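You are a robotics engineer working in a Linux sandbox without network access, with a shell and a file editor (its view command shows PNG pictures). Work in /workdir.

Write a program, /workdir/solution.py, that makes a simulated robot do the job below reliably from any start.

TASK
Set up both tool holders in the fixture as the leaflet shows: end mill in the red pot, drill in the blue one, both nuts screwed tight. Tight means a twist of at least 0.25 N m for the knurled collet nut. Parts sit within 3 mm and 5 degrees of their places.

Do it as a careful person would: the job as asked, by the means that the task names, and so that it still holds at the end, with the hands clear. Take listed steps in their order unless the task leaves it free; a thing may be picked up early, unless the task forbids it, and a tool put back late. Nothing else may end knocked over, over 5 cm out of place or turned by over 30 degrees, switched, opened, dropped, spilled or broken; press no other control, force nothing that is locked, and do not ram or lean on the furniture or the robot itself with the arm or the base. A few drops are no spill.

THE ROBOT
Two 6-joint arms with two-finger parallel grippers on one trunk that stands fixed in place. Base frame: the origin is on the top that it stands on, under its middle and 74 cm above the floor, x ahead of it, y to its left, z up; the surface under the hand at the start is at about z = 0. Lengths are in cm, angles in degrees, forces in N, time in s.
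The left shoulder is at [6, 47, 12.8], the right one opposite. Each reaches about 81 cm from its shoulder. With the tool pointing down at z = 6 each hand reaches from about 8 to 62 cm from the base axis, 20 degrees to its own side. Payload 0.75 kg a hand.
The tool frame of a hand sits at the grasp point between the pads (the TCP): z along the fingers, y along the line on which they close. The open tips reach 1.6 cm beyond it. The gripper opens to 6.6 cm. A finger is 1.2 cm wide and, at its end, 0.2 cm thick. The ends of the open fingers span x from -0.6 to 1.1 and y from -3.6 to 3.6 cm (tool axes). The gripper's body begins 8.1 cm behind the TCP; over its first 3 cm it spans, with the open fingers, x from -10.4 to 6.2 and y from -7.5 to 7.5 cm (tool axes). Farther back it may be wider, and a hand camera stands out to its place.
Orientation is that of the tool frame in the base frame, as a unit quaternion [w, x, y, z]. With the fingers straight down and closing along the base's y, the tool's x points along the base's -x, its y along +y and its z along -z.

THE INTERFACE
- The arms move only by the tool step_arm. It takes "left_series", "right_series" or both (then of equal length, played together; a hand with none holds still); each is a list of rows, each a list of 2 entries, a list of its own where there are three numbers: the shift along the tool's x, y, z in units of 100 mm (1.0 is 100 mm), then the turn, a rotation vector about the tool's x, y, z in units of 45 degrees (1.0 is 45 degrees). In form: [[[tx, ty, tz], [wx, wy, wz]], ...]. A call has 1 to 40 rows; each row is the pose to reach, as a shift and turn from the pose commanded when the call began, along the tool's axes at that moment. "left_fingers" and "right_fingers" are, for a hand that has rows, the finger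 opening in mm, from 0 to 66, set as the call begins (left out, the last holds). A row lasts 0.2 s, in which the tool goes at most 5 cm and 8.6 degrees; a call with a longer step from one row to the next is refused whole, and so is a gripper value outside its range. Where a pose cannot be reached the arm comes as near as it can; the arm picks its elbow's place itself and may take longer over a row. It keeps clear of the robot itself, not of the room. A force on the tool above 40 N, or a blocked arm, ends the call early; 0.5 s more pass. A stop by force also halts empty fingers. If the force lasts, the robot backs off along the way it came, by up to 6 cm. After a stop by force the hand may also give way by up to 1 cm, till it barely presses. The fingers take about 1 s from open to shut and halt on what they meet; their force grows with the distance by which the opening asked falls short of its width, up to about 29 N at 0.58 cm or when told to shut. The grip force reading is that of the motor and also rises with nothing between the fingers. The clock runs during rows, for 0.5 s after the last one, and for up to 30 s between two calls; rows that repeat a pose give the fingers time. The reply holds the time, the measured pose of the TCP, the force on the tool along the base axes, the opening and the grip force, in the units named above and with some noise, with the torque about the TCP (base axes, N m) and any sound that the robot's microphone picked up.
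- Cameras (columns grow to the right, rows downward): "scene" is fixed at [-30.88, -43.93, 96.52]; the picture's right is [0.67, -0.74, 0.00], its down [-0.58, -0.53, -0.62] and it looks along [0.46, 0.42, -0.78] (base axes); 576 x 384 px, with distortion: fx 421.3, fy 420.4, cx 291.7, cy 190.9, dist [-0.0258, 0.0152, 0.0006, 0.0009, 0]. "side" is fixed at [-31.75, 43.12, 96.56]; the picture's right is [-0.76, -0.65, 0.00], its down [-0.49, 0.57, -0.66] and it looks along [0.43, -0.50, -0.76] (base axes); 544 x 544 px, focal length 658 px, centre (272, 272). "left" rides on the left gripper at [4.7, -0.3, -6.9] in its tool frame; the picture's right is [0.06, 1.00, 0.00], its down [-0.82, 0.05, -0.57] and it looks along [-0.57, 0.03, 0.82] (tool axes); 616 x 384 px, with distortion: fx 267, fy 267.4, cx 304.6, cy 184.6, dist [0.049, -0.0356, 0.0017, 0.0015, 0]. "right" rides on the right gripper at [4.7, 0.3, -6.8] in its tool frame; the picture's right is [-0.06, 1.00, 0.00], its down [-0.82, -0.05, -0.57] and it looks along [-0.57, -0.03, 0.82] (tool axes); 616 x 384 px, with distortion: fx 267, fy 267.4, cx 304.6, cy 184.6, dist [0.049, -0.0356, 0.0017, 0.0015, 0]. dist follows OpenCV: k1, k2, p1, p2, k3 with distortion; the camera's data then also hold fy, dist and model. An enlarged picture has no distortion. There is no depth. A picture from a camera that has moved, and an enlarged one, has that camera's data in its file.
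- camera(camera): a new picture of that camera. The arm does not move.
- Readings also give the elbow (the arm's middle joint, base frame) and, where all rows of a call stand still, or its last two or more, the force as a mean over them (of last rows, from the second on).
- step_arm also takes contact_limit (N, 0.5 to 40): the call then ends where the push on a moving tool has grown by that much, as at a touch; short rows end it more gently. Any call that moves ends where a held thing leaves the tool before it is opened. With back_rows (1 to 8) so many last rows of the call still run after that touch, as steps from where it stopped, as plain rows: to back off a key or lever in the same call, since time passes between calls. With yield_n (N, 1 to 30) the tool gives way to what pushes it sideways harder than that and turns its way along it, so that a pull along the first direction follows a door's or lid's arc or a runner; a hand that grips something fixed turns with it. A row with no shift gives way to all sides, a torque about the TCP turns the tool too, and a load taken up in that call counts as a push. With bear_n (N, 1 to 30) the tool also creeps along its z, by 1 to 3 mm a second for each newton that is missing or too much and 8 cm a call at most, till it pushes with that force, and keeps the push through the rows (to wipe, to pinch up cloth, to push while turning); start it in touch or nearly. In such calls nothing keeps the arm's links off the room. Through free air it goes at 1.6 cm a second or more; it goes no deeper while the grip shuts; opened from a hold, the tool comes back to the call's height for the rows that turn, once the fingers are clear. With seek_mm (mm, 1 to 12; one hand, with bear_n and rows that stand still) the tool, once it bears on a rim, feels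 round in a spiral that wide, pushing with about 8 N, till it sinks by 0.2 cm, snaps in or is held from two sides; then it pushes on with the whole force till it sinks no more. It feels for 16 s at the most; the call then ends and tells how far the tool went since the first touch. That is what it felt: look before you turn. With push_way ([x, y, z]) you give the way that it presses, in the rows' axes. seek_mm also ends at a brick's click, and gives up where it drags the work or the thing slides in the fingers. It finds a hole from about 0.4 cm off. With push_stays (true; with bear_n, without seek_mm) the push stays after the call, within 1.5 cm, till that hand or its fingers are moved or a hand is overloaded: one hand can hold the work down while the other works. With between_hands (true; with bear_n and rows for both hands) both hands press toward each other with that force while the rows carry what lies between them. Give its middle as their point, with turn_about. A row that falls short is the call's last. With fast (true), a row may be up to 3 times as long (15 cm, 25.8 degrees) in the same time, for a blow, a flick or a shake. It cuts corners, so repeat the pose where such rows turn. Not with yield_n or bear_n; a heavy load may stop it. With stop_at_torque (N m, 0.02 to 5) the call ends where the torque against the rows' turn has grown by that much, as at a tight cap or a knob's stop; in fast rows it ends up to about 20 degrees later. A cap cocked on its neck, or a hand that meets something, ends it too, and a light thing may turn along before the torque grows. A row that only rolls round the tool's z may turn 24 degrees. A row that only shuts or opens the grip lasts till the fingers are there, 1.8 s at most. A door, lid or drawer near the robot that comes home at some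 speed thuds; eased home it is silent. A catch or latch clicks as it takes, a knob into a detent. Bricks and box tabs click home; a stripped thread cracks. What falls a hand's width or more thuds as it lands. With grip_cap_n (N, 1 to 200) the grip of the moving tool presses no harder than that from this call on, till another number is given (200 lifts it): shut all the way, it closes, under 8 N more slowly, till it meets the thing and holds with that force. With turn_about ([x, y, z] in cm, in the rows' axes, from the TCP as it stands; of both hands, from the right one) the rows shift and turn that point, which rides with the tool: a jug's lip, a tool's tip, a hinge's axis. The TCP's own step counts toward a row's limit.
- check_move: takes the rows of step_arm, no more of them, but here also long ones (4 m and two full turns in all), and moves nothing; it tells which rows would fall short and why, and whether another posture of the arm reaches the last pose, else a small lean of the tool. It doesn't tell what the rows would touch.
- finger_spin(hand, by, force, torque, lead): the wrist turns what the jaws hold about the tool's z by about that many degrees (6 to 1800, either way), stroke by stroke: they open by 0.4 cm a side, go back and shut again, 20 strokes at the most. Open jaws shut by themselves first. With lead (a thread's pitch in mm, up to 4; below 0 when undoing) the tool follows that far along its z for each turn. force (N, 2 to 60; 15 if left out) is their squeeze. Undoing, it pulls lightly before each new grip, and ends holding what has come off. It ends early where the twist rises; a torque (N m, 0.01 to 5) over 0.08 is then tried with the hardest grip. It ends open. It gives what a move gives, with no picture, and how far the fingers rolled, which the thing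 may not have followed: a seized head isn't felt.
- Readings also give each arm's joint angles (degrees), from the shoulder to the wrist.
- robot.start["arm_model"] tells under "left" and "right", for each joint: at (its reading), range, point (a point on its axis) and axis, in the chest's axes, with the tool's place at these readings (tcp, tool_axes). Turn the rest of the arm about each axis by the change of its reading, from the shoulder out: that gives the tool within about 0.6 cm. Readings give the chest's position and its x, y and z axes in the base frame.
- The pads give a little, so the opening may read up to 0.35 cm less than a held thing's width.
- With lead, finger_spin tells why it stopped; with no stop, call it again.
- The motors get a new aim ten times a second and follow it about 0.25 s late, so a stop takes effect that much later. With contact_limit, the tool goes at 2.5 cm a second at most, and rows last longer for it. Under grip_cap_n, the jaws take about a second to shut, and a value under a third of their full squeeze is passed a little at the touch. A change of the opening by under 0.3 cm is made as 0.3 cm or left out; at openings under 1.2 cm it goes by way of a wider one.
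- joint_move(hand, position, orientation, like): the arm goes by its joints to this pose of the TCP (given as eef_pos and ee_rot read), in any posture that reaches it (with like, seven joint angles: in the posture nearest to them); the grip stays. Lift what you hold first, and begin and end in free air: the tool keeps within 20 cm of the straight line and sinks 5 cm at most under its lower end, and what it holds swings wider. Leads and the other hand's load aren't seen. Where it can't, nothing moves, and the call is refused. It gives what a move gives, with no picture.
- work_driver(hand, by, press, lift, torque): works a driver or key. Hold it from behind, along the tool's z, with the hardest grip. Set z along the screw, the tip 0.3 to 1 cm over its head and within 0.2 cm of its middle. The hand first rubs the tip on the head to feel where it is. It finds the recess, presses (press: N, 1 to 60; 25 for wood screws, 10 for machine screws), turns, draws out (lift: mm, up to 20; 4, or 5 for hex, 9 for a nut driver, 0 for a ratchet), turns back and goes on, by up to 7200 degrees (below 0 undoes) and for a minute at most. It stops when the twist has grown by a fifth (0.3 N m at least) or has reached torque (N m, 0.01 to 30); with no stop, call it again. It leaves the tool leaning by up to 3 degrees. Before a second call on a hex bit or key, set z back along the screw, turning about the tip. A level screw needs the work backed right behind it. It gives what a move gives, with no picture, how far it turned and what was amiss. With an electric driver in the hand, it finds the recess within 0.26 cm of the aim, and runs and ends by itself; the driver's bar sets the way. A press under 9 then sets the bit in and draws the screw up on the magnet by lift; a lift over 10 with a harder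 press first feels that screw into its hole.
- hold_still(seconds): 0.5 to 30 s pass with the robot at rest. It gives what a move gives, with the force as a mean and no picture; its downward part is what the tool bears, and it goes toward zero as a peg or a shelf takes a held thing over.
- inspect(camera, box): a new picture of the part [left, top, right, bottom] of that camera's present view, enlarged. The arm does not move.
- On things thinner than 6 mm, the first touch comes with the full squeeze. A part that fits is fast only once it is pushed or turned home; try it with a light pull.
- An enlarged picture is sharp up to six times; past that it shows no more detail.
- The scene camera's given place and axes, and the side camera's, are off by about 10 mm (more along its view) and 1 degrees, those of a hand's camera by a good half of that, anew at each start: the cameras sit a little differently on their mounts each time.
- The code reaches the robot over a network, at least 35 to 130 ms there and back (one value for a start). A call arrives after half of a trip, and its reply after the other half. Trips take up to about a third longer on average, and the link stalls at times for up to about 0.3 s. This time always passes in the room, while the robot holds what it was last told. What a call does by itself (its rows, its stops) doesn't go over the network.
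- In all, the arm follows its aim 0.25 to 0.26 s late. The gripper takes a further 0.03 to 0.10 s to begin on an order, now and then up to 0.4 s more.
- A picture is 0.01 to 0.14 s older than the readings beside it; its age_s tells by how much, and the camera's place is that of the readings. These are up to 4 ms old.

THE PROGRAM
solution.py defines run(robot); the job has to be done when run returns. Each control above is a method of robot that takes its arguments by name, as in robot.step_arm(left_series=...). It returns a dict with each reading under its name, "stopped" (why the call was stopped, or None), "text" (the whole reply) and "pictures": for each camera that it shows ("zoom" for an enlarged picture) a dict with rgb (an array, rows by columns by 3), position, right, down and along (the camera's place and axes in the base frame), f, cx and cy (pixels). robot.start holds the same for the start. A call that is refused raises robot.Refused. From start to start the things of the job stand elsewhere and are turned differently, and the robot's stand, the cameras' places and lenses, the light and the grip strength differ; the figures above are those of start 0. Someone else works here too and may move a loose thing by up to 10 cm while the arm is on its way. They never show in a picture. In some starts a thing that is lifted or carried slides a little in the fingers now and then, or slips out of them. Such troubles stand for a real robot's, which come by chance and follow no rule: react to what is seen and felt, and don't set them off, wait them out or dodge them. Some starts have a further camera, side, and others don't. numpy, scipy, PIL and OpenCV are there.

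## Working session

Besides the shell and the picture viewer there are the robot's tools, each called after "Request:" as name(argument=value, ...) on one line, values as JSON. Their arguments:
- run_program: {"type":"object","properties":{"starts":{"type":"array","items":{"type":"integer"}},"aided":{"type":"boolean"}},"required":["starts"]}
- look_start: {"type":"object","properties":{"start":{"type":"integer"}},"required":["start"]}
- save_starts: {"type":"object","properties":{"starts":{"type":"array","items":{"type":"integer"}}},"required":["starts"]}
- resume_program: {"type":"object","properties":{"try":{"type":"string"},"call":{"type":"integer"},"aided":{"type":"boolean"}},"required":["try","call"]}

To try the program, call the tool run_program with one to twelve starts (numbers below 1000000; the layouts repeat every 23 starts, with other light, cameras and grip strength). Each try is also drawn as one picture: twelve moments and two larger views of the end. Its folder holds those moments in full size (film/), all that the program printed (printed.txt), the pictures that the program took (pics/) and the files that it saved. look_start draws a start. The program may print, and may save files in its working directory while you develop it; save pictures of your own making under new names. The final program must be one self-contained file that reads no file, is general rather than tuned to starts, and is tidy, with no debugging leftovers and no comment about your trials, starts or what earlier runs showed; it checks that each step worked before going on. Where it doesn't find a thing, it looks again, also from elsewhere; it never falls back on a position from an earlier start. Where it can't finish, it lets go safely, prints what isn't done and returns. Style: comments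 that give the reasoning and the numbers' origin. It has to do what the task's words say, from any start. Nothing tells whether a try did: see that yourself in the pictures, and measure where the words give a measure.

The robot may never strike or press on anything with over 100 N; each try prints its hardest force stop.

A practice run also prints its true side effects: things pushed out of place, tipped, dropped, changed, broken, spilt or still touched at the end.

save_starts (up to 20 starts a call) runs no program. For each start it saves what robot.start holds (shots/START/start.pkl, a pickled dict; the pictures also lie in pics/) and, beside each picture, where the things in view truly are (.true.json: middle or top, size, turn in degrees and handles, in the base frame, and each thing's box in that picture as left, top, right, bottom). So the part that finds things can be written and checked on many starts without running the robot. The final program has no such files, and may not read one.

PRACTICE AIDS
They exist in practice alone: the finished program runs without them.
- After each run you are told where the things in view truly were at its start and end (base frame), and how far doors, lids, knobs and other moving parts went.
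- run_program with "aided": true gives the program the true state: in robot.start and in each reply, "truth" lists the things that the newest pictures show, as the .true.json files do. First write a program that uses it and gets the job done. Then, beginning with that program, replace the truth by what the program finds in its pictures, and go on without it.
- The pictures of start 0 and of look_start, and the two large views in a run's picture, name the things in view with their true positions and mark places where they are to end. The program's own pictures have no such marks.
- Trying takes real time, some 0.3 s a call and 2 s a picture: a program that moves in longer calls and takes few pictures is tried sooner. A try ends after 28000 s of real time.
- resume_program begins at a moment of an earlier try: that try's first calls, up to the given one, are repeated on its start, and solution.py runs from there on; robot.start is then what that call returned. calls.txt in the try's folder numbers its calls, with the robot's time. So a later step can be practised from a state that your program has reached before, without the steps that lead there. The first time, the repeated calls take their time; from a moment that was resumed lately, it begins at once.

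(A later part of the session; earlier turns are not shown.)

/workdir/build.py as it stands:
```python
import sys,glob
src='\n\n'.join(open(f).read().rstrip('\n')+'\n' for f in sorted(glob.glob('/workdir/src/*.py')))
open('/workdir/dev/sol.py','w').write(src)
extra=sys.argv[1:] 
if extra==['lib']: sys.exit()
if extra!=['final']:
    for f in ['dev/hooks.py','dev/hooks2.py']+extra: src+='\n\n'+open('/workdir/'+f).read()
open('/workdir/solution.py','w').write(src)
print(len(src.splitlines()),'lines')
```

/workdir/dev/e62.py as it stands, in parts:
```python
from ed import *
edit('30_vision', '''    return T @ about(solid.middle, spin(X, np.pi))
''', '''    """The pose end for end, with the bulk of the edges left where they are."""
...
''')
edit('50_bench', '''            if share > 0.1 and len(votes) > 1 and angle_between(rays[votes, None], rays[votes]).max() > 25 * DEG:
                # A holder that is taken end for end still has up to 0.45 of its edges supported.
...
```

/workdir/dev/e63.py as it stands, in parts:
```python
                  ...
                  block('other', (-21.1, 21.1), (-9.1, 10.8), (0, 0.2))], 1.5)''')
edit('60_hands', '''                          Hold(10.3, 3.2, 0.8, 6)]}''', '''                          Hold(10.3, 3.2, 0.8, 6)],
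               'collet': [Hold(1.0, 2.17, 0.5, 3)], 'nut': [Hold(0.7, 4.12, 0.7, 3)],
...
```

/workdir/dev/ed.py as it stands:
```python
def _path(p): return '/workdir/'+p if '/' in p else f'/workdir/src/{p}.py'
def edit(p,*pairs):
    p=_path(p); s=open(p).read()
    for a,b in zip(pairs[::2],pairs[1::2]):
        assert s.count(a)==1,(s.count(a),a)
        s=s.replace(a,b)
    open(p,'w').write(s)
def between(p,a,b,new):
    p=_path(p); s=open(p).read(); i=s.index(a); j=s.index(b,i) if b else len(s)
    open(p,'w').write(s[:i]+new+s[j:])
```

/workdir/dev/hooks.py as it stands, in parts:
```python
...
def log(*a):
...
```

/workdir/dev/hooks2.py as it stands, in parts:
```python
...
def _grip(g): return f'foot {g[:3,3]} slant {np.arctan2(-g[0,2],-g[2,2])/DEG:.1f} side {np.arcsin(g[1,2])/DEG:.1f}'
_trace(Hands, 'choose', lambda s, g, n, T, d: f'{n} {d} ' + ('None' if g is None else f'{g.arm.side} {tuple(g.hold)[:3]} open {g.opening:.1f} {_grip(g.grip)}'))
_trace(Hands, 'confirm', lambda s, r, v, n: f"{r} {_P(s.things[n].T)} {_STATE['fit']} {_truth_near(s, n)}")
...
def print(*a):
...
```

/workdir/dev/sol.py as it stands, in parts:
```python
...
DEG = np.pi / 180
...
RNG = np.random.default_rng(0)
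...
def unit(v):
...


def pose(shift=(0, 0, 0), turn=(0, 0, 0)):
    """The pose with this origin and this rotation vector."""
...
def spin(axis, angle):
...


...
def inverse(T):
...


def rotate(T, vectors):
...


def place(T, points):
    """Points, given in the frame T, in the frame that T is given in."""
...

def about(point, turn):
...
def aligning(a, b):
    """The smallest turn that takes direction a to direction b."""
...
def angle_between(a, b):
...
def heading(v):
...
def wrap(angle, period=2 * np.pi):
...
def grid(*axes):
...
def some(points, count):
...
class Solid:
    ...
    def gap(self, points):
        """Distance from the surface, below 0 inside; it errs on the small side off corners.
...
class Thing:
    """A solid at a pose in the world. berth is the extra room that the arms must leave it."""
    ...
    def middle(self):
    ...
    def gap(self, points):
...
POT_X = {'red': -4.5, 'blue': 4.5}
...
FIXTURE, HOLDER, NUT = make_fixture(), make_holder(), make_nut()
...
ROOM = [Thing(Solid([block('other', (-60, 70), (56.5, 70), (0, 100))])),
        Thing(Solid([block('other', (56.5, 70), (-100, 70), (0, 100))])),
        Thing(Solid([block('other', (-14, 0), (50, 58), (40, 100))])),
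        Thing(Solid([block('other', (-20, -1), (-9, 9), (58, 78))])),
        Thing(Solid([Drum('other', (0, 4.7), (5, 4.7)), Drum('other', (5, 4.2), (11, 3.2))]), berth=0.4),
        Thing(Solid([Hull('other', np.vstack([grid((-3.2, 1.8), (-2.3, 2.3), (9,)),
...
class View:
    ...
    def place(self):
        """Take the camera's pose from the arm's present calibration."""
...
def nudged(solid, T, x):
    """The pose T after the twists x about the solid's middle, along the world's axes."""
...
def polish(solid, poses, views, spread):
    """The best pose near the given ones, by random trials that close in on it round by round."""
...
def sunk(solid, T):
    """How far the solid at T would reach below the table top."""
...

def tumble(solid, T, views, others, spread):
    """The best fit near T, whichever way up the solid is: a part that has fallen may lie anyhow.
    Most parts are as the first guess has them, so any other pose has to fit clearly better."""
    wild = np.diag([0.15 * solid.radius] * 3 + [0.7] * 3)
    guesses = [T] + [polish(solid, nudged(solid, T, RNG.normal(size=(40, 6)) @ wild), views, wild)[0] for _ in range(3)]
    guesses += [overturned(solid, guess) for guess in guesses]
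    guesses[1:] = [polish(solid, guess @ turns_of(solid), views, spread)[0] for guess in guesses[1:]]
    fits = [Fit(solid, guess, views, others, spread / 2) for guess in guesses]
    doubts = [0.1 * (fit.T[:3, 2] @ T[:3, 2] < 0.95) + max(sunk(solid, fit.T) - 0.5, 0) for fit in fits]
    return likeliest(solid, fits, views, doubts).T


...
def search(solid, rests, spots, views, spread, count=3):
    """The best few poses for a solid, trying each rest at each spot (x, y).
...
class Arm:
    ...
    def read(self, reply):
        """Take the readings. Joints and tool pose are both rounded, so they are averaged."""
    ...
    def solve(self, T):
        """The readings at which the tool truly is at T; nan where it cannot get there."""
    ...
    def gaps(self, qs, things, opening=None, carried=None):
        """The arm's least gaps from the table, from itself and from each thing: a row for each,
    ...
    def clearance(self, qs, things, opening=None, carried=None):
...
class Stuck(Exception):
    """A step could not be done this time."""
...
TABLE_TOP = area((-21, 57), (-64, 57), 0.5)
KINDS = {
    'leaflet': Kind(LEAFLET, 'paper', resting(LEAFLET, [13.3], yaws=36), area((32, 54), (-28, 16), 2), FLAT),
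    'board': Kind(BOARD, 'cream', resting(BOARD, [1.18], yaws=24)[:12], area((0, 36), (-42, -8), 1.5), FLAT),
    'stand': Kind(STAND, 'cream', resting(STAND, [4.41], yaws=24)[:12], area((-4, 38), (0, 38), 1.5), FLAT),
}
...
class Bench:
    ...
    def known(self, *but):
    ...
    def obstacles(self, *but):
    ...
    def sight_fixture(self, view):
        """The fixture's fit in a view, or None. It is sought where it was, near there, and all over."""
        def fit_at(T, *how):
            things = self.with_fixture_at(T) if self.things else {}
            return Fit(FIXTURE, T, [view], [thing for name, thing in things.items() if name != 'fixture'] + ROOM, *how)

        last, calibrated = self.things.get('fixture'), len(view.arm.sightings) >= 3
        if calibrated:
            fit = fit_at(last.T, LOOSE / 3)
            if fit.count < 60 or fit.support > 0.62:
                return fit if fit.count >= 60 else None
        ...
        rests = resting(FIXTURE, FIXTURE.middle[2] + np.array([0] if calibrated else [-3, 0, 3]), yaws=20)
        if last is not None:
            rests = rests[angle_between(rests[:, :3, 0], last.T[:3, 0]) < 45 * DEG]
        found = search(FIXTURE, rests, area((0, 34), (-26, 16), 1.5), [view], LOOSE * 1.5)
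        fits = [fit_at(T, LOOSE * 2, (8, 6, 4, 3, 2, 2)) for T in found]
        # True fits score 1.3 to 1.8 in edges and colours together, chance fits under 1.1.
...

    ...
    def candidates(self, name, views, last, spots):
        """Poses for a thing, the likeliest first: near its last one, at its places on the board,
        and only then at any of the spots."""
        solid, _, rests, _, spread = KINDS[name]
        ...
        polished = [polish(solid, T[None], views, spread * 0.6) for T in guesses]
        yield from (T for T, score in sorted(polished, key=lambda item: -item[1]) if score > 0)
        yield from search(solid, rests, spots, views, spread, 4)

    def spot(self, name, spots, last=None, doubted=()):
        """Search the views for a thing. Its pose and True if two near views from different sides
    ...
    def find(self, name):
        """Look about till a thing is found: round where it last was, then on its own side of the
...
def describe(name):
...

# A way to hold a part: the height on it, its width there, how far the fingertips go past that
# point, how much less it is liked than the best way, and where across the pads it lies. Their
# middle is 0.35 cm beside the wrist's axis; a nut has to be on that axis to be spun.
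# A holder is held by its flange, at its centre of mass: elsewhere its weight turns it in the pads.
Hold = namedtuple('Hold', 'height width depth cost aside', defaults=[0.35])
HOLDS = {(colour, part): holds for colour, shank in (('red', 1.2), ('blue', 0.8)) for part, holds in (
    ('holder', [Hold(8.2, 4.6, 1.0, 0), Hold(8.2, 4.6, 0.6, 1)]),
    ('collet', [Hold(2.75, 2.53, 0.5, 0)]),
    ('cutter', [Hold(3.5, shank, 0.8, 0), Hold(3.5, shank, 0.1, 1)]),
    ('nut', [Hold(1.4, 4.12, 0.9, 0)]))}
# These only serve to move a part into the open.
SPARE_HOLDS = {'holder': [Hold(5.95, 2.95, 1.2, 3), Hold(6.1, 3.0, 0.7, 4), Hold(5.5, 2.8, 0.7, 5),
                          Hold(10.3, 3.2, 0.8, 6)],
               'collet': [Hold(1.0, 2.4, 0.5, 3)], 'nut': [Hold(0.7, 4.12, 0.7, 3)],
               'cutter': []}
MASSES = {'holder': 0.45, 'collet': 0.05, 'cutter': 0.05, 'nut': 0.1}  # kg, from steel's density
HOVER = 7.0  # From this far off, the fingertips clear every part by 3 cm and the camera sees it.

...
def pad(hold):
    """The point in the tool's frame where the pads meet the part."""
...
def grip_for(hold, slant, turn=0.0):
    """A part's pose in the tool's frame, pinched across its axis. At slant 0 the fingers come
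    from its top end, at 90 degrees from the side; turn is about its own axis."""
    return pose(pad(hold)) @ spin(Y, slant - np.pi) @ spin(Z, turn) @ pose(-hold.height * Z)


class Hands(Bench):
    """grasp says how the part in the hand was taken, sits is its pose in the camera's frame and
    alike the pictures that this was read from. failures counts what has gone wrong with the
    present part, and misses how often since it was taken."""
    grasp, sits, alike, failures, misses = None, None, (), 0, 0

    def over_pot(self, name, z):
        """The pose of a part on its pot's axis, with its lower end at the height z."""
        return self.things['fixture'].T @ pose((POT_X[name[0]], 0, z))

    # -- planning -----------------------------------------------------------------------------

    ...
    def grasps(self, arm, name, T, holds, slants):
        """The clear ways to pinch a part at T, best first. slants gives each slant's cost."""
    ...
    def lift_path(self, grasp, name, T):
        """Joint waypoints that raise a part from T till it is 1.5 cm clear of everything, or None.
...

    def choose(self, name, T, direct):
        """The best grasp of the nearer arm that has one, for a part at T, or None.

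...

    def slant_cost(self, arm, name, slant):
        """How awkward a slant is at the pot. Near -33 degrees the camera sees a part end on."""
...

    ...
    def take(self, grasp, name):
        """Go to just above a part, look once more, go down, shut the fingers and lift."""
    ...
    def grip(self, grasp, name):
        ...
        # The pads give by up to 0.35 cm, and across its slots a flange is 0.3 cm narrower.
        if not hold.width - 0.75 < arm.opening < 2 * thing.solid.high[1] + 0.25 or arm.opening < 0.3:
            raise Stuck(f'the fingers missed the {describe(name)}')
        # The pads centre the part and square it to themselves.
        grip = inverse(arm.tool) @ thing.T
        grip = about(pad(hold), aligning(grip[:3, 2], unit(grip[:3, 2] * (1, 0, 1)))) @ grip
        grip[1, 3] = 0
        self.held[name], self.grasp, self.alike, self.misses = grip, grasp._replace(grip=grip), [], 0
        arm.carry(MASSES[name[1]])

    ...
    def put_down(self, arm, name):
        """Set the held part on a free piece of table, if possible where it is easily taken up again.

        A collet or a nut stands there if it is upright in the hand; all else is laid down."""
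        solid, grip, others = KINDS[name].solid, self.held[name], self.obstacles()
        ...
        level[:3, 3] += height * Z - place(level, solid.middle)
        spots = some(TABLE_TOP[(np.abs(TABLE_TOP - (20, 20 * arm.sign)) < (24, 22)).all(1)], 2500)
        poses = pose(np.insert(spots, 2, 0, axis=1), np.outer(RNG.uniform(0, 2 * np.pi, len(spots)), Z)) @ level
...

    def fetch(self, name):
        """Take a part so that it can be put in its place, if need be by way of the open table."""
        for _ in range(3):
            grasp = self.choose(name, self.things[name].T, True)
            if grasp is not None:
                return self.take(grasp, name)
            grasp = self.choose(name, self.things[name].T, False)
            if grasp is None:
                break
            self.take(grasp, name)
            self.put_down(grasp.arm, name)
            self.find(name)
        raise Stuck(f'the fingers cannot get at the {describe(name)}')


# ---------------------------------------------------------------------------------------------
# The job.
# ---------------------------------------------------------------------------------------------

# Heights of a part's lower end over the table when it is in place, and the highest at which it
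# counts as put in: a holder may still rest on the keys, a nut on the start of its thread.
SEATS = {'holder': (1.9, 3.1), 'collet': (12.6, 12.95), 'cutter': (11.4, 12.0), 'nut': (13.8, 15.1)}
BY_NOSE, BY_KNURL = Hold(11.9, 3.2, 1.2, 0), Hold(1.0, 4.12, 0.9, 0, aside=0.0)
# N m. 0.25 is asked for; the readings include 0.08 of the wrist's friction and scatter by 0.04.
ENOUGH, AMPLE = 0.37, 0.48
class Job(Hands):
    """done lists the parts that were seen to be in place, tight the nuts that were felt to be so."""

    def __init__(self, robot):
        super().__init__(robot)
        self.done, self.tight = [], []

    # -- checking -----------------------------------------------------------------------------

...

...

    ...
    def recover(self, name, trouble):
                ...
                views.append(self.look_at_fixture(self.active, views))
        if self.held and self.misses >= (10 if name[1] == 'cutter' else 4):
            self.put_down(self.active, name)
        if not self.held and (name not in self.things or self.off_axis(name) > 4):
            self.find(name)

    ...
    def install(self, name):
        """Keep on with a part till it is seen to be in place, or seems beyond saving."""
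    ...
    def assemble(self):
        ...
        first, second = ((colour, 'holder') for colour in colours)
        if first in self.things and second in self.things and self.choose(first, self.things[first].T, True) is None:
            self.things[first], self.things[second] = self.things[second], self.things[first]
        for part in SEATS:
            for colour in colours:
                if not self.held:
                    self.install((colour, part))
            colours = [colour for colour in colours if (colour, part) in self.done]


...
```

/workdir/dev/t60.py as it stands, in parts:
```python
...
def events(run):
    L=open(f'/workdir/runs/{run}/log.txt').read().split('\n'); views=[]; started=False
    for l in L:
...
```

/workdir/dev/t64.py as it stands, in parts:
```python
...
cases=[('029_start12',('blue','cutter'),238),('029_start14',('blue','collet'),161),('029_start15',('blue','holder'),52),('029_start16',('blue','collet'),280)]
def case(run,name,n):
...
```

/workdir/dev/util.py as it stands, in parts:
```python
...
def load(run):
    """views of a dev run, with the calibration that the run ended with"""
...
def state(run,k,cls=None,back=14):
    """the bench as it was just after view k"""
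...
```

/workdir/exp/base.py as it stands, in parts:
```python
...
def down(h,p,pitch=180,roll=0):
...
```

View /tmp/a.png

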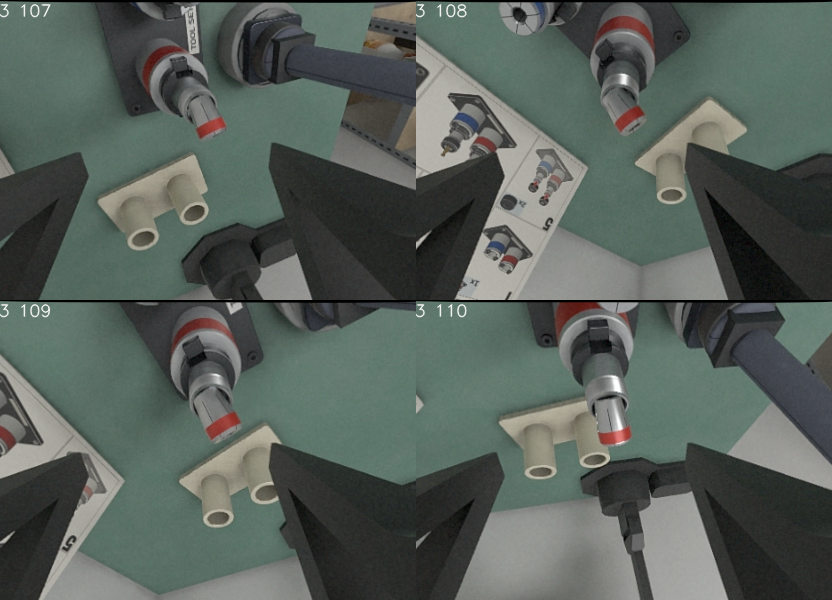

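```bash
cd /workdir/dev && cat > e64.py <<'EOF'
from ed import *
edit('30_vision', '''def tumble(solid, T, views, others, spread):''', '''def anyhow(solid, T, views, shift):
    """Like polish, but for a solid that may lie any way up, and some cm from T."""
    spread = np.diag([shift] * 3 + [0.7] * 3)
    return polish(solid, nudged(solid, T, RNG.normal(size=(200, 6)) @ spread), views, spread)


def tumble(solid, T, views, others, spread):''',
'''    wild = np.diag([0.15 * solid.radius] * 3 + [0.7] * 3)
    guesses = [T] + [polish(solid, nudged(solid, T, RNG.normal(size=(40, 6)) @ wild), views, wild)[0] for _ in range(3)]
''', '''    guesses = [T] + [anyhow(solid, T, views, 0.15 * solid.radius)[0] for _ in range(3)]
''')
edit('50_bench', '''        """Poses for a thing, the likeliest first: near its last one, at its places on the board,
        and only then at any of the spots."""''', '''        """Poses for a thing, the likeliest first: near its last one, at its places on the board,
        caught on top of a pot or of what stands in it, and only then at any of the spots."""''',
'''        yield from (T for T, score in sorted(polished''', '''        if last is not None:
            perches = self.things['fixture'].T @ pose(grid(list(POT_X.values()), (0,), (11 if solid is HOLDER else 16,)))
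            polished += [anyhow(solid, T @ pose(-solid.middle), views, 1.3) for T in perches]
        yield from (T for T, score in sorted(polished''')
between('60_hands', "# A way to hold a part", "MASSES =", '''# A way to hold a part: the height on it, its width there, how far the fingertips go past that
# point, how much less it is liked than the best way, where across the pads it lies, and whether
# they close on its ends. The pads' middle is 0.35 cm beside the wrist's axis.
# A holder is held by its flange, at its centre of mass: elsewhere its weight turns it in the pads.
Hold = namedtuple('Hold', 'height width depth cost aside endwise', defaults=[0.35, False])
HOLDS, SPARE_HOLDS = {}, {}  # The spare ones only serve to move a part into the open.
for colour, shank in (('red', 1.2), ('blue', 0.8)):
    HOLDS[colour, 'holder'] = [Hold(8.2, 4.6, 1.0, 0), Hold(8.2, 4.6, 0.6, 1)]
    SPARE_HOLDS[colour, 'holder'] = [Hold(5.95, 2.95, 1.2, 3), Hold(6.1, 3.0, 0.7, 4), Hold(5.5, 2.8, 0.7, 5),
                                     Hold(10.3, 3.2, 0.8, 6), Hold(11.9, 3.2, 0.7, 9)]
    HOLDS[colour, 'collet'] = [Hold(2.75, 2.53, 0.5, 0)]
    SPARE_HOLDS[colour, 'collet'] = [Hold(1.0, 2.4, 0.5, 3), Hold(1.7, 3.4, 0.4, 6, endwise=True)]
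    HOLDS[colour, 'cutter'] = [Hold(3.5, shank, 0.8, 0), Hold(3.5, shank, 0.1, 1)]
    SPARE_HOLDS[colour, 'cutter'] = [Hold(height, shank, 0.15, 4) for height in (1.0, 5.5, 7.2)]
    HOLDS[colour, 'nut'] = [Hold(1.4, 4.12, 0.9, 0)]
    SPARE_HOLDS[colour, 'nut'] = [Hold(0.7, 4.12, 0.7, 3), Hold(1.2, 2.4, 0.2, 6, endwise=True)]
''')
edit('60_hands', '''    """A part's pose in the tool's frame, pinched across its axis. At slant 0 the fingers come
    from its top end, at 90 degrees from the side; turn is about its own axis."""
    return pose(pad(hold)) @ spin(Y, slant - np.pi) @ spin(Z, turn) @ pose(-hold.height * Z)
''', '''    """A part's pose in the tool's frame. At slant 0 the fingers come from its top end, at 90
    degrees from the side; turn is about its own axis."""
    return (pose(pad(hold)) @ spin(Y, slant - np.pi) @ spin(X, hold.endwise * np.pi / 2)
            @ spin(Z, turn) @ pose(-hold.height * Z))
''')
between('60_hands', "    def choose(self", "    def slant_cost", '''    def choose(self, name, direct):
        """The best grasp of the nearer arm that has one, or None.

        The part keeps its slant in the hand, so with direct the hand must be able to take on that
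        slant at the pot."""
        # After a failure, chance has a say, so that the same grasp is not tried over and over.
        T, holds = self.things[name].T, [hold._replace(cost=hold.cost + self.failures * RNG.random())
                                         for hold in HOLDS[name] + ([] if direct else SPARE_HOLDS[name])]
        for arm in sorted((self.left, self.right), key=lambda arm: -arm.sign * T[1, 3]):
            slants = {}
            for slant in np.arange(-70, 71, 10) * DEG if direct else np.arange(-170, 181, 10) * DEG:
                # Along a holder, a finger could sink into one of its slots.
                if name[1] != 'holder' or abs(wrap(slant, np.pi)) > 35 * DEG:
                    # A part that is taken from its lower end cannot be turned over in the same go.
                    cost = self.slant_cost(arm, name, slant) if direct else 8 * (abs(slant) > 145 * DEG)
                    slants[slant] = cost + self.failures * RNG.random()
            for grasp in self.grasps(arm, name, T, holds, slants):
                if self.lift_path(grasp, name, T) is not None:
                    return grasp
        return None

''')
edit('60_hands', '''        if not hold.width - 0.75 < arm.opening < 2 * thing.solid.high[1] + 0.25 or arm.opening < 0.3:
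''', '''        if not max(hold.width - 0.75, 0.3) < arm.opening < max(hold.width, 2 * thing.solid.high[1]) + 0.25:
''', '''        grip = about(pad(hold), aligning(grip[:3, 2], unit(grip[:3, 2] * (1, 0, 1)))) @ grip
        grip[1, 3] = 0
''', '''        square = unit(grip[:3, 2] * (Y if hold.endwise else X + Z))
        grip = about(pad(hold), aligning(grip[:3, 2], square)) @ grip
        grip[1, 3] -= place(grip, hold.height * Z)[1]
''')
between('60_hands', "        A collet or a nut stands there", "        spots = some(TABLE_TOP", '''        A collet or a nut stands there if it is in line with the hand; all else is laid down."""
        solid, grip, others = KINDS[name].solid, self.held[name], self.obstacles()
        slant = np.pi / 2 if self.grasp.hold.endwise else np.arctan2(-grip[0, 2], -grip[2, 2])
        # Tilted by over 40 degrees, the hand's body would touch the table.
        squat = name[1] in ('collet', 'nut')
        if squat and not 42 * DEG < abs(slant) < 145 * DEG:
            level, regrip = spin(Y, np.pi - wrap(slant, np.pi)) @ grip, grip
        else:
            # A long part lets the hand stay steeper, as it swings flat when its end touches down.
            tilt = (40 if squat else 25) * DEG
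            swung = np.copysign(np.clip(abs(slant), np.pi / 2 - tilt, np.pi / 2 + tilt), slant)
            grip = about(pad(self.grasp.hold), spin(Y, swung - slant)) @ grip
            level = spin(Y, np.pi - swung + np.copysign(np.pi / 2, swung)) @ grip
            regrip = grip_for(HOLDS[name][-1], -60 * DEG, -heading(level[2, :3]))
        level[:3, 3] -= place(level, solid.middle)
        level[2, 3] += sunk(solid, level)
''')
between('60_hands', "    def fetch(self", None, '''    def fetch(self, name):
        """Take a part so that it can be put in its place. If need be, it is first moved into the
        open, or the loose parts round it are moved away."""
        for _ in range(6):
            grasp = self.choose(name, True)
            if grasp is not None:
                return self.take(grasp, name)
            apart = {other: np.linalg.norm(thing.middle - self.things[name].middle)
                     for other, thing in self.things.items() if other in HOLDS and other not in self.done}
            for other in sorted(apart, key=apart.get):
                grasp = self.choose(other, False) if apart[other] < 11 else None
                if grasp is not None:
                    break
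            else:
                break
            self.take(grasp, other)
            self.put_down(grasp.arm, other)
            self.find(other)
        raise Stuck(f'the fingers cannot get at the {describe(name)}')
''')
edit('60_hands', '''    """grasp says how the part in the hand was taken, sits is its pose in the camera's frame and
    alike the pictures that this was read from. failures counts what has gone wrong with the
    present part, and misses how often since it was taken."""
    grasp, sits, alike, failures, misses = None, None, (), 0, 0
''', '''    """grasp says how the part in the hand was taken, sits is its pose in the camera's frame and
    alike the pictures that this was read from. failures counts what has gone wrong with the
    present part, and misses how often since it was taken. done lists the parts that were seen
    to be in place, and tight the nuts that were felt to be so."""

    def __init__(self, robot):
        super().__init__(robot)
        self.grasp, self.sits, self.alike = None, None, []
        self.failures, self.misses, self.done, self.tight = 0, 0, [], []
''')
edit('70_job', '''    """done lists the parts that were seen to be in place, tight the nuts that were felt to be so."""

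    def __init__(self, robot):
        super().__init__(robot)
        self.done, self.tight = [], []

''', '''    """Each step is checked before the next is begun, and done again where it has failed."""

''', '''        if self.held and self.misses >= (10 if name[1] == 'cutter' else 4):
            self.put_down(self.active, name)
''', '''        for held in list(self.held):
            if held != name or self.misses >= (10 if name[1] == 'cutter' else 4):
                self.put_down(self.active, held)
''', '''self.choose(first, self.things[first].T, True) is None''', '''self.choose(first, True) is None''',
'''        for part in SEATS:
            for colour in colours:
                if not self.held:
                    self.install((colour, part))
            colours = [colour for colour in colours if (colour, part) in self.done]
''', '''        # What fails at first is tried once more, when the bench is emptier.
        for _ in range(2):
            ready = colours
            for part in SEATS:
                for colour in ready:
                    if not self.held and (colour, part) not in self.done:
                        self.install((colour, part))
                ready = [colour for colour in ready if (colour, part) in self.done]
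''', "BY_NOSE, BY_KNURL = Hold(11.9, 3.2, 1.2, 0), Hold(1.0, 4.12, 0.9, 0, aside=0.0)\n",
"BY_NOSE = Hold(11.9, 3.2, 1.2, 0)\nBY_KNURL = Hold(1.0, 4.12, 0.9, 0, aside=0.0)  # To be spun, a nut has to be on the wrist's axis.\n")
edit('dev/hooks2.py', "lambda s, g, n, T, d:", "lambda s, g, n, d:")
EOF
python3 e64.py && cd .. && python3 build.py lib && cd dev && cat > t65.py <<'EOF'
from t64 import *
for run,name,n in cases:
    h,K=case(run,name,n); t0=time.time(); o=[]
    for d in (True,False):
        g=h.choose(name,d); o.append(None if g is None else (g.arm.side,tuple(g.hold),g.opening,round(np.arctan2(-g.grip[0,2],-g.grip[2,2])/DEG)))
    print(run,name,o,'%.1fs'%(time.time()-t0))
h,R=state('029_start13',110,Job); name=('red','collet'); h.views=h.views[-4:]; last=h.things.pop(name)
for _ in range(3):
    T,sure=h.spot(name,TABLE_TOP[np.linalg.norm(TABLE_TOP-last.middle[:2],axis=1)<16],last); print(sure,T is not None and (place(T,KINDS[name].solid.middle),angle_between(T[:3,2],Z)/DEG))
h.things[name]=Thing(KINDS[name].solid,T); g=h.choose(name,True); print(g and (g.hold,round(np.arctan2(-g.grip[0,2],-g.grip[2,2])/DEG)))
EOF
python3 t65.py
```

```text
029_start12 ('blue', 'cutter') [None, ('right', (1.0, 0.8, 0.15, 4.0, 0.35, False), 2.8, -100)] 2.1s
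029_start14 ('blue', 'collet') [None, ('right', (1.0, 2.4, 0.5, 3.0, 0.35, False), 4.4, -180)] 3.3s
029_start15 ('blue', 'holder') [None, None] 6.3s
029_start16 ('blue', 'collet') [None, None] 5.1s
True (array([12.84,  1.  , 15.64]), np.float64(47.7376614396996))
True (array([12.84,  1.  , 15.64]), np.float64(47.80087257769127))
True (array([12.84,  1.  , 15.64]), np.float64(47.700457911329515))
(Hold(height=2.75, width=2.53, depth=0.5, cost=0.0, aside=0.35, endwise=False), 50)
```

```bash
cd /workdir/dev && cat > t66.py <<'EOF'
from t64 import *
for (run,name,n),side in zip(cases[2:],('left','right')):
    h,K=case(run,name,n); arm=getattr(h,side); T=h.things[name].T
    names=['table','own']+[str(k) for k in h.things if k!=name]+['room%d'%i for i in range(len(ROOM))]
    for hold in SPARE_HOLDS[name][-2:]:
        turn,slant=grid(np.arange(0,360,6)*DEG,np.arange(-170,181,10)*DEG).T
        tools=T@inverse(grip_for(hold,slant,turn)); ok=tools[:,2,2]<-.5
        low=arm.solve(tools); high=arm.solve(tools@pose(-HOVER*Z)); k=np.flatnonzero(ok&np.isfinite(low[:,0]))
        if not len(k): print(run,hold,'no ik'); continue
        G=arm.gaps(low[k],h.obstacles(name),hold.width+.6); b=G.min(0).argmax(); o=np.argsort(G[:,b])[:4]
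        print(run,tuple(hold),len(k),'hover ik',np.isfinite(high[k,0]).sum(),'best',[(names[i],round(G[i,b],2)) for i in o],'tilt %.0f'%(angle_between(tools[k[b],:3,2],-Z)/DEG),(low[k[b]]/DEG).round(),(high[k[b]]/DEG).round())
EOF
python3 t66.py
```

```text
029_start15 (10.3, 3.2, 0.8, 6, 0.35, False) 367 hover ik 363 best [('room7', np.float64(0.51)), ('table', np.float64(0.91)), ("('red', 'holder')", np.float64(0.96)), ('room6', np.float64(2.98))] tilt 55 [-15.  16. 131.   0.  86. -86.] [-15.  17. 117.   1.  98. -86.]
029_start15 (11.9, 3.2, 0.7, 9, 0.35, False) 373 hover ik 371 best [('room7', np.float64(1.07)), ('table', np.float64(1.12)), ("('red', 'holder')", np.float64(1.88)), ('room0', np.float64(3.39))] tilt 57 [-11.  16. 130.  -6.  87. -83.] [-10.  17. 116.  -5.  99. -84.]
029_start16 (1.0, 2.4, 0.5, 3, 0.35, False) 376 hover ik 359 best [("('red', 'nut')", np.float64(-0.44)), ('fixture', np.float64(-0.43)), ("('red', 'cutter')", np.float64(-0.18)), ('table', np.float64(0.07))] tilt 18 [ 78.  -1. 137.   5.  22.  74.] [ 77. -14. 135.   3.  38.  76.]
029_start16 (1.7, 3.4, 0.4, 6, 0.35, True) 528 hover ik 480 best [("('blue', 'holder')", np.float64(-0.59)), ('table', np.float64(0.23)), ('fixture', np.float64(0.43)), ("('red', 'nut')", np.float64(0.5))] tilt 26 [ 85.  -3. 142. -30.  15.  23.] [ 88. -18. 142. -19.  30.  14.]
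```

```bash
cd /workdir/dev && cat > t67.py <<'EOF'
from t64 import *
run,name,n=cases[3]; h,K=case(run,name,n)
apart={o:np.linalg.norm(t.middle-h.things[name].middle) for o,t in h.things.items() if o in HOLDS and o[1]!='holder' and o!=name}
for o in sorted(apart,key=apart.get):
    g=h.choose(o,False); print(o,round(apart[o],1),g is not None); del h.things[o]
    g=h.choose(name,False); print('  ->',g and (tuple(g.hold),g.opening))
    if g: break
run,name,n=cases[2]; h,K=case(run,name,n); arm=h.left; T=h.things[name].T
sl={s:0 for s in np.arange(-140,141,10)*DEG}
G=list(h.grasps(arm,name,T,SPARE_HOLDS[name][-1:],sl)); print(len(G),[h.lift_path(g,name,T) is not None for g in G])
hold=SPARE_HOLDS[name][-1]
turn,slant=grid(np.arange(0,360,6)*DEG,list(sl)).T
tools=T@inverse(grip_for(hold,slant,turn)); low,near,high=(arm.solve(tools@pose(-b*Z)) for b in (0,.8,7)); k=np.flatnonzero((tools[:,2,2]<-.5)&np.isfinite(low+high).all(1)); O=h.obstacles(name); op=3.8
M=np.c_[arm.clearance(near[k],O,op),arm.clearance(low[k],[],op),arm.clearance(low[k],O,op),arm.clearance(high[k],O,op),arm.clearance(low[k],[h.things[name]],3.5),slant[k]/DEG]
print(M[np.argsort(-M[:,2])[:8]])
EOF
python3 t67.py
```

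```text
('red', 'nut') 6.5 True
  -> None
('red', 'collet') 9.0 True
  -> None
('red', 'cutter') 9.7 True
  -> None
('blue', 'nut') 13.2 True
  -> None
('blue', 'cutter') 15.1 True
  -> None
20 [False, False, False, False, False, False, False, False, False, False, False, False, False, False, False, False, False, False, False, False]
[[  1.39   1.12   1.07   3.2    0.2  -80.  ]
 [  0.48   1.33   1.05   4.45   0.2   80.  ]
 [  1.04   1.45   0.92   4.31   0.19 -70.  ]
 [  1.18   1.33   0.91   1.19   0.22 100.  ]
 [  1.01   1.38   0.91   3.58   0.19 -70.  ]
 [  1.17   1.37   0.9    4.6    0.21  90.  ]
 [  1.16   1.07   0.89  -0.13   0.21 -90.  ]
 [  1.09   1.42   0.88   2.97   0.2  -80.  ]]
```

```bash
cd /workdir/dev && cat > e65.py <<'EOF'
from ed import *
between('60_hands', "    def lift_path(self", "    def choose(self", '''    def lift_path(self, grasp, name, T):
        """Joint waypoints that raise a part from T till it is 1.5 cm clear of everything, or None.
        Near the wall lamp or the ends of its reach, the arm may have to tilt the hand as it rises
        or draw it back; but what is deep in a hole has to come straight up."""
        arm, others, tool = grasp.arm, self.obstacles(name), T @ inverse(grasp.grip)
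        point = place(tool, pad(grasp.hold))
        sideways = np.cross(Z, unit(point - arm.shoulder[:3, 3]))
        for tilt, way in ((0, Z), (15, Z), (-15, Z), (0, unit(Z - tool[:3, 2]))):
            rises = np.outer(np.arange(16), way)
            skin = place(pose(rises) @ T, KINDS[name].solid.skin)
            gaps = np.min([thing.gap(skin.reshape(-1, 3)).reshape(len(rises), -1).min(1) for thing in others], 0)
            rises = rises[1:max(4, 1 + np.argmax(np.r_[gaps[:-1] > 1.5, True]))]
            turns = spin(sideways, tilt * DEG * np.linspace(0, 1, len(rises)))
            qs = arm.solve(pose(rises) @ about(point, turns) @ tool)
            if np.isfinite(qs).all() and np.abs(np.diff(qs, axis=0)).max() < 12 * DEG:
                clear = arm.clearance(qs, others, grasp.hold.width) > np.minimum(0.1 * rises[:, 2], 1)
                if clear.all() and (way is Z or gaps.min() > -0.4):
                    return qs
            if gaps[1] < -0.4:
                break
        return None

''')
EOF
python3 e65.py && cd .. && python3 build.py lib && cd dev && python3 t65.py | head -4 && cat > t68.py <<'EOF'
# Monte Carlo: which fallen parts can be got at?
from t60 import *
rng=np.random.default_rng(int(sys.argv[1])); part=sys.argv[2]; N=int(sys.argv[3]); res=[]
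for run in sys.argv[4:]:
    b,R=load(run); txt=open(f'/workdir/runs/{run}/log.txt').read(); n=int(re.search(r'CHECKPOINT \w+_%s call (\d+)'%part,txt).group(1))
    h,R=state(run,max(i for i,r in enumerate(R['views']) if r['n']<=n),Job); name=('blue',part); solid=KINDS[name].solid; home=h.things[name].middle
    h.done=[k for k in h.things if k in HOLDS and list(SEATS).index(k[1])<list(SEATS).index(part)]; O=h.known(name); keep=dict(h.things)
    for i in range(N):
        while True:
            u=rng.random(); p=home*(1-u)+u*h.over_pot(name,0)[:3,3]+rng.normal(size=3)*5
            tilt=rng.choice({'collet':[82,82,82,180,0],'nut':[0,180,90],'cutter':[90],'holder':[90,76]}[part])*DEG
            T=spin(Z,rng.uniform(0,7))@spin(Y,tilt)@spin(Z,rng.uniform(0,3)); T[:3,3]=p-place(T,solid.middle); T[2,3]+=sunk(solid,T)
            fl=[f for f in (0,1.5,2.08) if min(t.gap(place(pose(f*Z)@T,solid.skin)).min() for t in O)>-0.01]
            if not fl: continue
            T=pose(fl[0]*Z)@T; m=place(T,solid.middle)
            if fl[0] and min(h.things[k].gap(np.array([[m[0],m[1],1.0]]))[0] for k in ('fixture','board'))>0: continue
            break
        h.things=dict(keep); h.things[name]=Thing(solid,T); moved=0
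        while True:
            if h.choose(name,True): r='direct'; break
            apart={o:np.linalg.norm(t.middle-m) for o,t in h.things.items() if o in HOLDS and o not in h.done}
            o=next((o for o in sorted(apart,key=apart.get) if apart[o]<11 and h.choose(o,False)),None)
            if o is None: r='STUCK'; break
            if o==name: r='indirect'; break
            del h.things[o]; moved+=1
        res.append(r+'*'*bool(moved))
        if r=='STUCK': print(run,'stuck',place(inverse(h.things['fixture'].T),m),'world',m,round(tilt/DEG),'axis',rotate(inverse(h.things['fixture'].T),T[:3,2]),flush=True)
print(part,{r:res.count(r) for r in sorted(set(res))})
EOF
(timeout 550 python3 t68.py 0 collet 14 028_start1 028_start4 028_start8 029_start16 > /tmp/a.txt 2>&1 &) ; timeout 550 python3 t68.py 1 nut 14 028_start1 028_start4 028_start8 028_start11; sleep 20; cat /tmp/a.txt
```

```text
029_start12 ('blue', 'cutter') [None, ('right', (1.0, 0.8, 0.15, 4.0, 0.35, False), 2.8, -100)] 2.3s
029_start14 ('blue', 'collet') [None, ('right', (1.0, 2.4, 0.5, 3.0, 0.35, False), 4.4, -180)] 3.1s
029_start15 ('blue', 'holder') [None, ('left', (10.3, 3.2, 0.8, 6.0, 0.35, False), 4.4, -60)] 4.5s
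029_start16 ('blue', 'collet') [None, None] 5.2s
028_start8 stuck [-1.98 -4.8   2.7 ] world [21.46 -6.28  2.7 ] 180 axis [-0.  0. -1.]
028_start8 stuck [-2.39  5.33  2.7 ] world [11.98 -2.68  2.7 ] 0 axis [0. 0. 1.]
028_start11 stuck [ 6.04 31.61  1.2 ] world [ 13.33 -35.8    1.2 ] 0 axis [0. 0. 1.]
028_start11 stuck [ 5.45 30.44  1.2 ] world [ 13.85 -34.61   1.2 ] 0 axis [0. 0. 1.]
nut {'STUCK': 4, 'direct': 28, 'indirect': 24}
028_start4 stuck [5.   5.08 2.68] world [12.12 -0.34  2.68] 82 axis [0.06 0.99 0.14]
028_start8 stuck [ -2.64 -11.91   1.18] world [27.74 -9.68  1.18] 82 axis [0.28 0.95 0.14]
028_start8 stuck [ -3.96 -14.15   1.18] world [ 29.27 -11.77   1.18] 82 axis [-0.69 -0.71  0.14]
029_start16 stuck [ 8.14 -7.31  1.18] world [  5.26 -11.98   1.18] 82 axis [ 0.99 -0.01  0.14]
```

```bash
cd /workdir && cat /tmp/a.txt | tail -3; python3 build.py dev/x_chaos.py
```

```text
029_start16 stuck [ 8.14 -7.31  1.18] world [  5.26 -11.98   1.18] 82 axis [ 0.99 -0.01  0.14]
029_start16 stuck [11.89 -1.34  1.18] world [ 11.17 -15.81   1.18] 82 axis [0.04 0.99 0.14]
collet {'STUCK': 3, 'STUCK*': 2, 'direct': 25, 'direct*': 1, 'indirect': 25}
2466 lines
```

Request:
run_program(starts=[18,19,35,37,38,39], aided=true)

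```text
start 18: the program ran to its end; ended at 724 s after 372 calls; force stops 0; side effects: none; picture: runs/030_start18/film.png
truly, at the start (base frame, cm): tightening fixture middle [13.0, -4.0, 5.0], turned -90.0 degrees; tool holder middle [18.5, 20.7, 2.5], turned -95.0 degrees; red collet middle [12.5, -33.0, 1.7], turned -90.0 degrees; end mill middle [22.6, -20.8, 4.9], turned -94.0 degrees; tool holder middle [29.4, 5.6, 2.3], turned 36.0 degrees; blue collet middle [9.1, -26.9, 2.5], turned -94.0 degrees; twist drill middle [22.1, -27.8, 4.9], turned -94.0 degrees; knurled collet nut middle [16.2, -20.4, 3.3], turned -94.0 degrees; knurled collet nut middle [15.7, -27.3, 3.3], turned -94.0 degrees; tool set leaflet middle [44.5, -13.8, 13.3], turned -91.0 degrees; collet board middle [15.6, -23.8, 1.2], turned -94.0 degrees; taper stand middle [17.6, 15.1, 4.3], turned -79.0 degrees
truly, at the end (base frame, cm): tightening fixture middle [13.0, -4.0, 5.0], turned -90.0 degrees; tool holder middle [13.0, -8.5, 8.4], turned -90.0 degrees; red collet middle [13.0, 0.5, 14.3], turned 94.0 degrees; end mill middle [13.0, 0.5, 15.5], turned -68.0 degrees; tool holder middle [13.0, 0.5, 8.4], turned 90.0 degrees; blue collet middle [13.0, -8.5, 14.3], turned -90.0 degrees; twist drill middle [13.0, -8.5, 15.5], turned -65.0 degrees; knurled collet nut middle [13.0, 0.5, 15.7], turned -50.0 degrees; knurled collet nut middle [13.0, -8.5, 15.7], turned -71.0 degrees; tool set leaflet middle [47.6, -14.4, 13.3], turned -98.0 degrees; collet board middle [15.6, -23.8, 1.2], turned -94.0 degrees
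Both tool holders are set up.

start 19: the program ran to its end; ended at 941 s after 462 calls; force stops 0; side effects: collet nut was dropped, not set down; holder was dropped, not set down; holder was dropped, not set down; picture: runs/030_start19/film.png
truly, at the start (base frame, cm): tightening fixture middle [13.0, -4.0, 5.0], turned -90.0 degrees; tool holder middle [7.9, 9.6, 2.2], turned 63.0 degrees; red collet middle [8.5, -19.9, 2.5], turned -98.0 degrees; end mill middle [21.4, -21.8, 4.9], turned -98.0 degrees; tool holder middle [9.7, 26.6, 2.1], turned -12.0 degrees; blue collet middle [7.5, -26.8, 2.5], turned -98.0 degrees; twist drill middle [20.3, -28.7, 4.9], turned -98.0 degrees; knurled collet nut middle [15.0, -20.9, 3.3], turned -98.0 degrees; knurled collet nut middle [14.0, -27.8, 3.3], turned -98.0 degrees; collet board middle [14.1, -24.3, 1.2], turned -98.0 degrees
truly, at the end (base frame, cm): tightening fixture middle [13.0, -4.0, 5.0], turned -90.0 degrees; tool holder middle [13.0, 0.5, 8.4], turned 90.0 degrees; red collet middle [13.0, 0.5, 14.3], turned -99.0 degrees; end mill middle [13.0, 0.5, 15.5], turned -76.0 degrees; tool holder middle [13.0, -8.5, 8.4], turned -90.0 degrees; blue collet middle [13.0, -8.5, 14.3], turned -100.0 degrees; twist drill middle [13.0, -8.5, 15.5], turned -66.0 degrees; knurled collet nut middle [13.0, 0.5, 15.7], turned -88.0 degrees; knurled collet nut middle [13.0, -8.5, 15.7], turned -87.0 degrees; collet board middle [14.1, -24.3, 1.2], turned -98.0 degrees
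Both tool holders are set up.

start 35: the program ran to its end; ended at 674 s after 296 calls; force stops 0; side effects: none; picture: runs/030_start35/film.png
truly, at the start (base frame, cm): tightening fixture middle [13.0, -4.0, 5.0], turned -90.0 degrees; tool holder middle [8.6, 12.8, 3.4], turned 161.0 degrees; red collet middle [10.5, -22.1, 2.5], turned -108.0 degrees; end mill middle [22.9, -26.2, 4.9], turned -108.0 degrees; tool holder middle [18.6, 8.4, 2.1], turned 159.0 degrees; blue collet middle [8.3, -28.8, 2.5], turned -108.0 degrees; twist drill middle [20.7, -32.9, 4.9], turned -108.0 degrees; knurled collet nut middle [16.8, -24.2, 3.3], turned -108.0 degrees; knurled collet nut middle [14.6, -30.9, 3.3], turned -108.0 degrees; tool set leaflet middle [40.1, -16.2, 13.3], turned -88.0 degrees; collet board middle [15.3, -27.4, 1.2], turned -108.0 degrees
truly, at the end (base frame, cm): tightening fixture middle [13.0, -4.0, 5.0], turned -90.0 degrees; tool holder middle [-7.0, 35.2, 2.1], turned -36.0 degrees; red collet middle [10.5, -22.1, 2.5], turned -108.0 degrees; end mill middle [22.9, -26.2, 4.9], turned -108.0 degrees; tool holder middle [13.0, -8.5, 8.4], turned 90.0 degrees; blue collet middle [13.0, -8.5, 14.3], turned -82.0 degrees; twist drill middle [13.0, -8.5, 15.5], turned -83.0 degrees; knurled collet nut middle [16.8, -24.2, 3.3], turned -108.0 degrees; knurled collet nut middle [13.0, -8.5, 15.7], turned -136.0 degrees; tool set leaflet middle [40.1, -16.2, 13.3], turned -88.0 degrees; collet board middle [15.3, -27.4, 1.2], turned -108.0 degrees
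Not done: holder for the red pot, collet for the red pot, end mill, nut for the red pot

start 37: the program ran to its end; ended at 1435 s after 536 calls; force stops 0; side effects: holder on the floor; end mill was dropped, not set down; red collet was dropped, not set down; holder was dropped, not set down; picture: runs/030_start37/film.png
truly, at the start (base frame, cm): tightening fixture middle [13.0, -4.0, 5.0], turned -90.0 degrees; tool holder middle [10.9, 17.1, 6.5], turned 69.0 degrees; red collet middle [9.2, -25.5, 2.5], turned -82.0 degrees; end mill middle [22.0, -23.6, 4.9], turned -82.0 degrees; tool holder middle [18.9, 10.4, 2.3], turned 85.0 degrees; blue collet middle [10.2, -32.4, 2.5], turned -82.0 degrees; twist drill middle [23.0, -30.6, 4.9], turned -82.0 degrees; knurled collet nut middle [15.7, -24.5, 3.3], turned -82.0 degrees; knurled collet nut middle [16.7, -31.5, 3.3], turned -82.0 degrees; collet board middle [15.8, -28.1, 1.2], turned -82.0 degrees; tool set leaflet middle [45.2, -17.6, 13.3], turned -91.0 degrees; taper stand middle [20.1, 16.0, 4.3], turned -102.0 degrees
truly, at the end (base frame, cm): tightening fixture middle [13.0, -4.0, 5.0], turned -90.0 degrees; tool holder middle [-39.9, 26.3, -71.9], turned 35.0 degrees; red collet middle [13.0, 0.5, 14.3], turned -127.0 degrees; end mill middle [9.0, 3.2, 2.0], turned 107.0 degrees; tool holder middle [13.0, 0.5, 8.4], turned 91.0 degrees; blue collet middle [10.2, -32.4, 2.5], turned -82.0 degrees; twist drill middle [23.0, -30.6, 4.9], turned -82.0 degrees; knurled collet nut middle [15.7, -24.5, 3.3], turned -82.0 degrees; knurled collet nut middle [16.7, -31.5, 3.3], turned -82.0 degrees; tool set leaflet middle [45.2, -17.6, 13.3], turned -91.0 degrees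; collet board middle [15.8, -28.1, 1.2], turned -82.0 degrees; taper stand middle [20.1, 16.0, 4.3], turned -102.0 degrees
Not done: end mill, nut for the red pot, holder for the blue pot, collet for the blue pot, drill, nut for the blue pot

start 38: the program ran to its end; ended at 822 s after 339 calls; force stops 0; side effects: none; picture: runs/030_start38/film.png
truly, at the start (base frame, cm): tightening fixture middle [13.0, -4.0, 5.0], turned -90.0 degrees; tool holder middle [12.3, 20.1, 6.4], turned 117.0 degrees; red collet middle [9.9, -24.1, 2.5], turned -97.0 degrees; end mill middle [22.8, -25.7, 4.9], turned -97.0 degrees; tool holder middle [26.6, 32.5, 2.1], turned 153.0 degrees; blue collet middle [9.1, -31.0, 2.5], turned -97.0 degrees; twist drill middle [22.0, -32.6, 4.9], turned -97.0 degrees; knurled collet nut middle [16.5, -24.9, 3.3], turned -97.0 degrees; knurled collet nut middle [15.6, -31.9, 3.3], turned -97.0 degrees; collet board middle [15.6, -28.3, 1.2], turned -97.0 degrees; taper stand middle [16.9, 15.5, 4.3], turned -88.0 degrees
truly, at the end (base frame, cm): tightening fixture middle [13.0, -4.0, 5.0], turned -90.0 degrees; tool holder middle [13.0, -8.5, 8.4], turned -90.0 degrees; red collet middle [13.0, 0.4, 14.3], turned -97.0 degrees; end mill middle [13.0, 0.4, 15.5], turned -61.0 degrees; tool holder middle [13.0, 0.5, 8.4], turned -90.0 degrees; blue collet middle [13.0, -8.5, 14.3], turned -96.0 degrees; twist drill middle [-2.9, -15.9, 0.4], turned 144.0 degrees; knurled collet nut middle [13.0, 0.5, 15.7], turned -100.0 degrees; knurled collet nut middle [15.6, -31.9, 3.3], turned -97.0 degrees; collet board middle [15.6, -28.3, 1.2], turned -97.0 degrees
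Not done: drill, nut for the blue pot

start 39: the program ran to its end; ended at 793 s after 406 calls; force stops 0; side effects: none; picture: runs/030_start39/film.png
truly, at the start (base frame, cm): tightening fixture middle [13.0, -4.0, 5.0], turned -90.0 degrees; tool holder middle [7.7, 26.8, 2.1], turned -169.0 degrees; red collet middle [6.8, -21.4, 2.5], turned -90.0 degrees; end mill middle [19.8, -21.3, 4.9], turned -90.0 degrees; tool holder middle [18.2, 5.8, 2.9], turned -143.0 degrees; blue collet middle [6.8, -28.4, 2.5], turned -90.0 degrees; twist drill middle [19.8, -28.3, 4.9], turned -90.0 degrees; knurled collet nut middle [13.4, -21.3, 3.3], turned -90.0 degrees; knurled collet nut middle [13.4, -28.3, 3.3], turned -90.0 degrees; tool set leaflet middle [41.5, -12.7, 13.3], turned -99.0 degrees; collet board middle [13.0, -24.8, 1.2], turned -90.0 degrees
truly, at the end (base frame, cm): tightening fixture middle [13.0, -4.0, 5.0], turned -90.0 degrees; tool holder middle [13.0, 0.4, 8.4], turned 89.0 degrees; red collet middle [12.9, 0.4, 14.3], turned -89.0 degrees; end mill middle [12.9, 0.4, 15.5], turned -65.0 degrees; tool holder middle [13.0, -8.5, 8.4], turned -90.0 degrees; blue collet middle [13.0, -8.5, 14.3], turned -129.0 degrees; twist drill middle [13.1, -8.5, 15.5], turned 27.0 degrees; knurled collet nut middle [13.0, 0.4, 15.7], turned -27.0 degrees; knurled collet nut middle [13.0, -8.5, 15.7], turned -82.0 degrees; tool set leaflet middle [41.5, -12.7, 13.3], turned -99.0 degrees; collet board middle [13.0, -24.9, 1.2], turned -90.0 degrees
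Both tool holders are set up.
```

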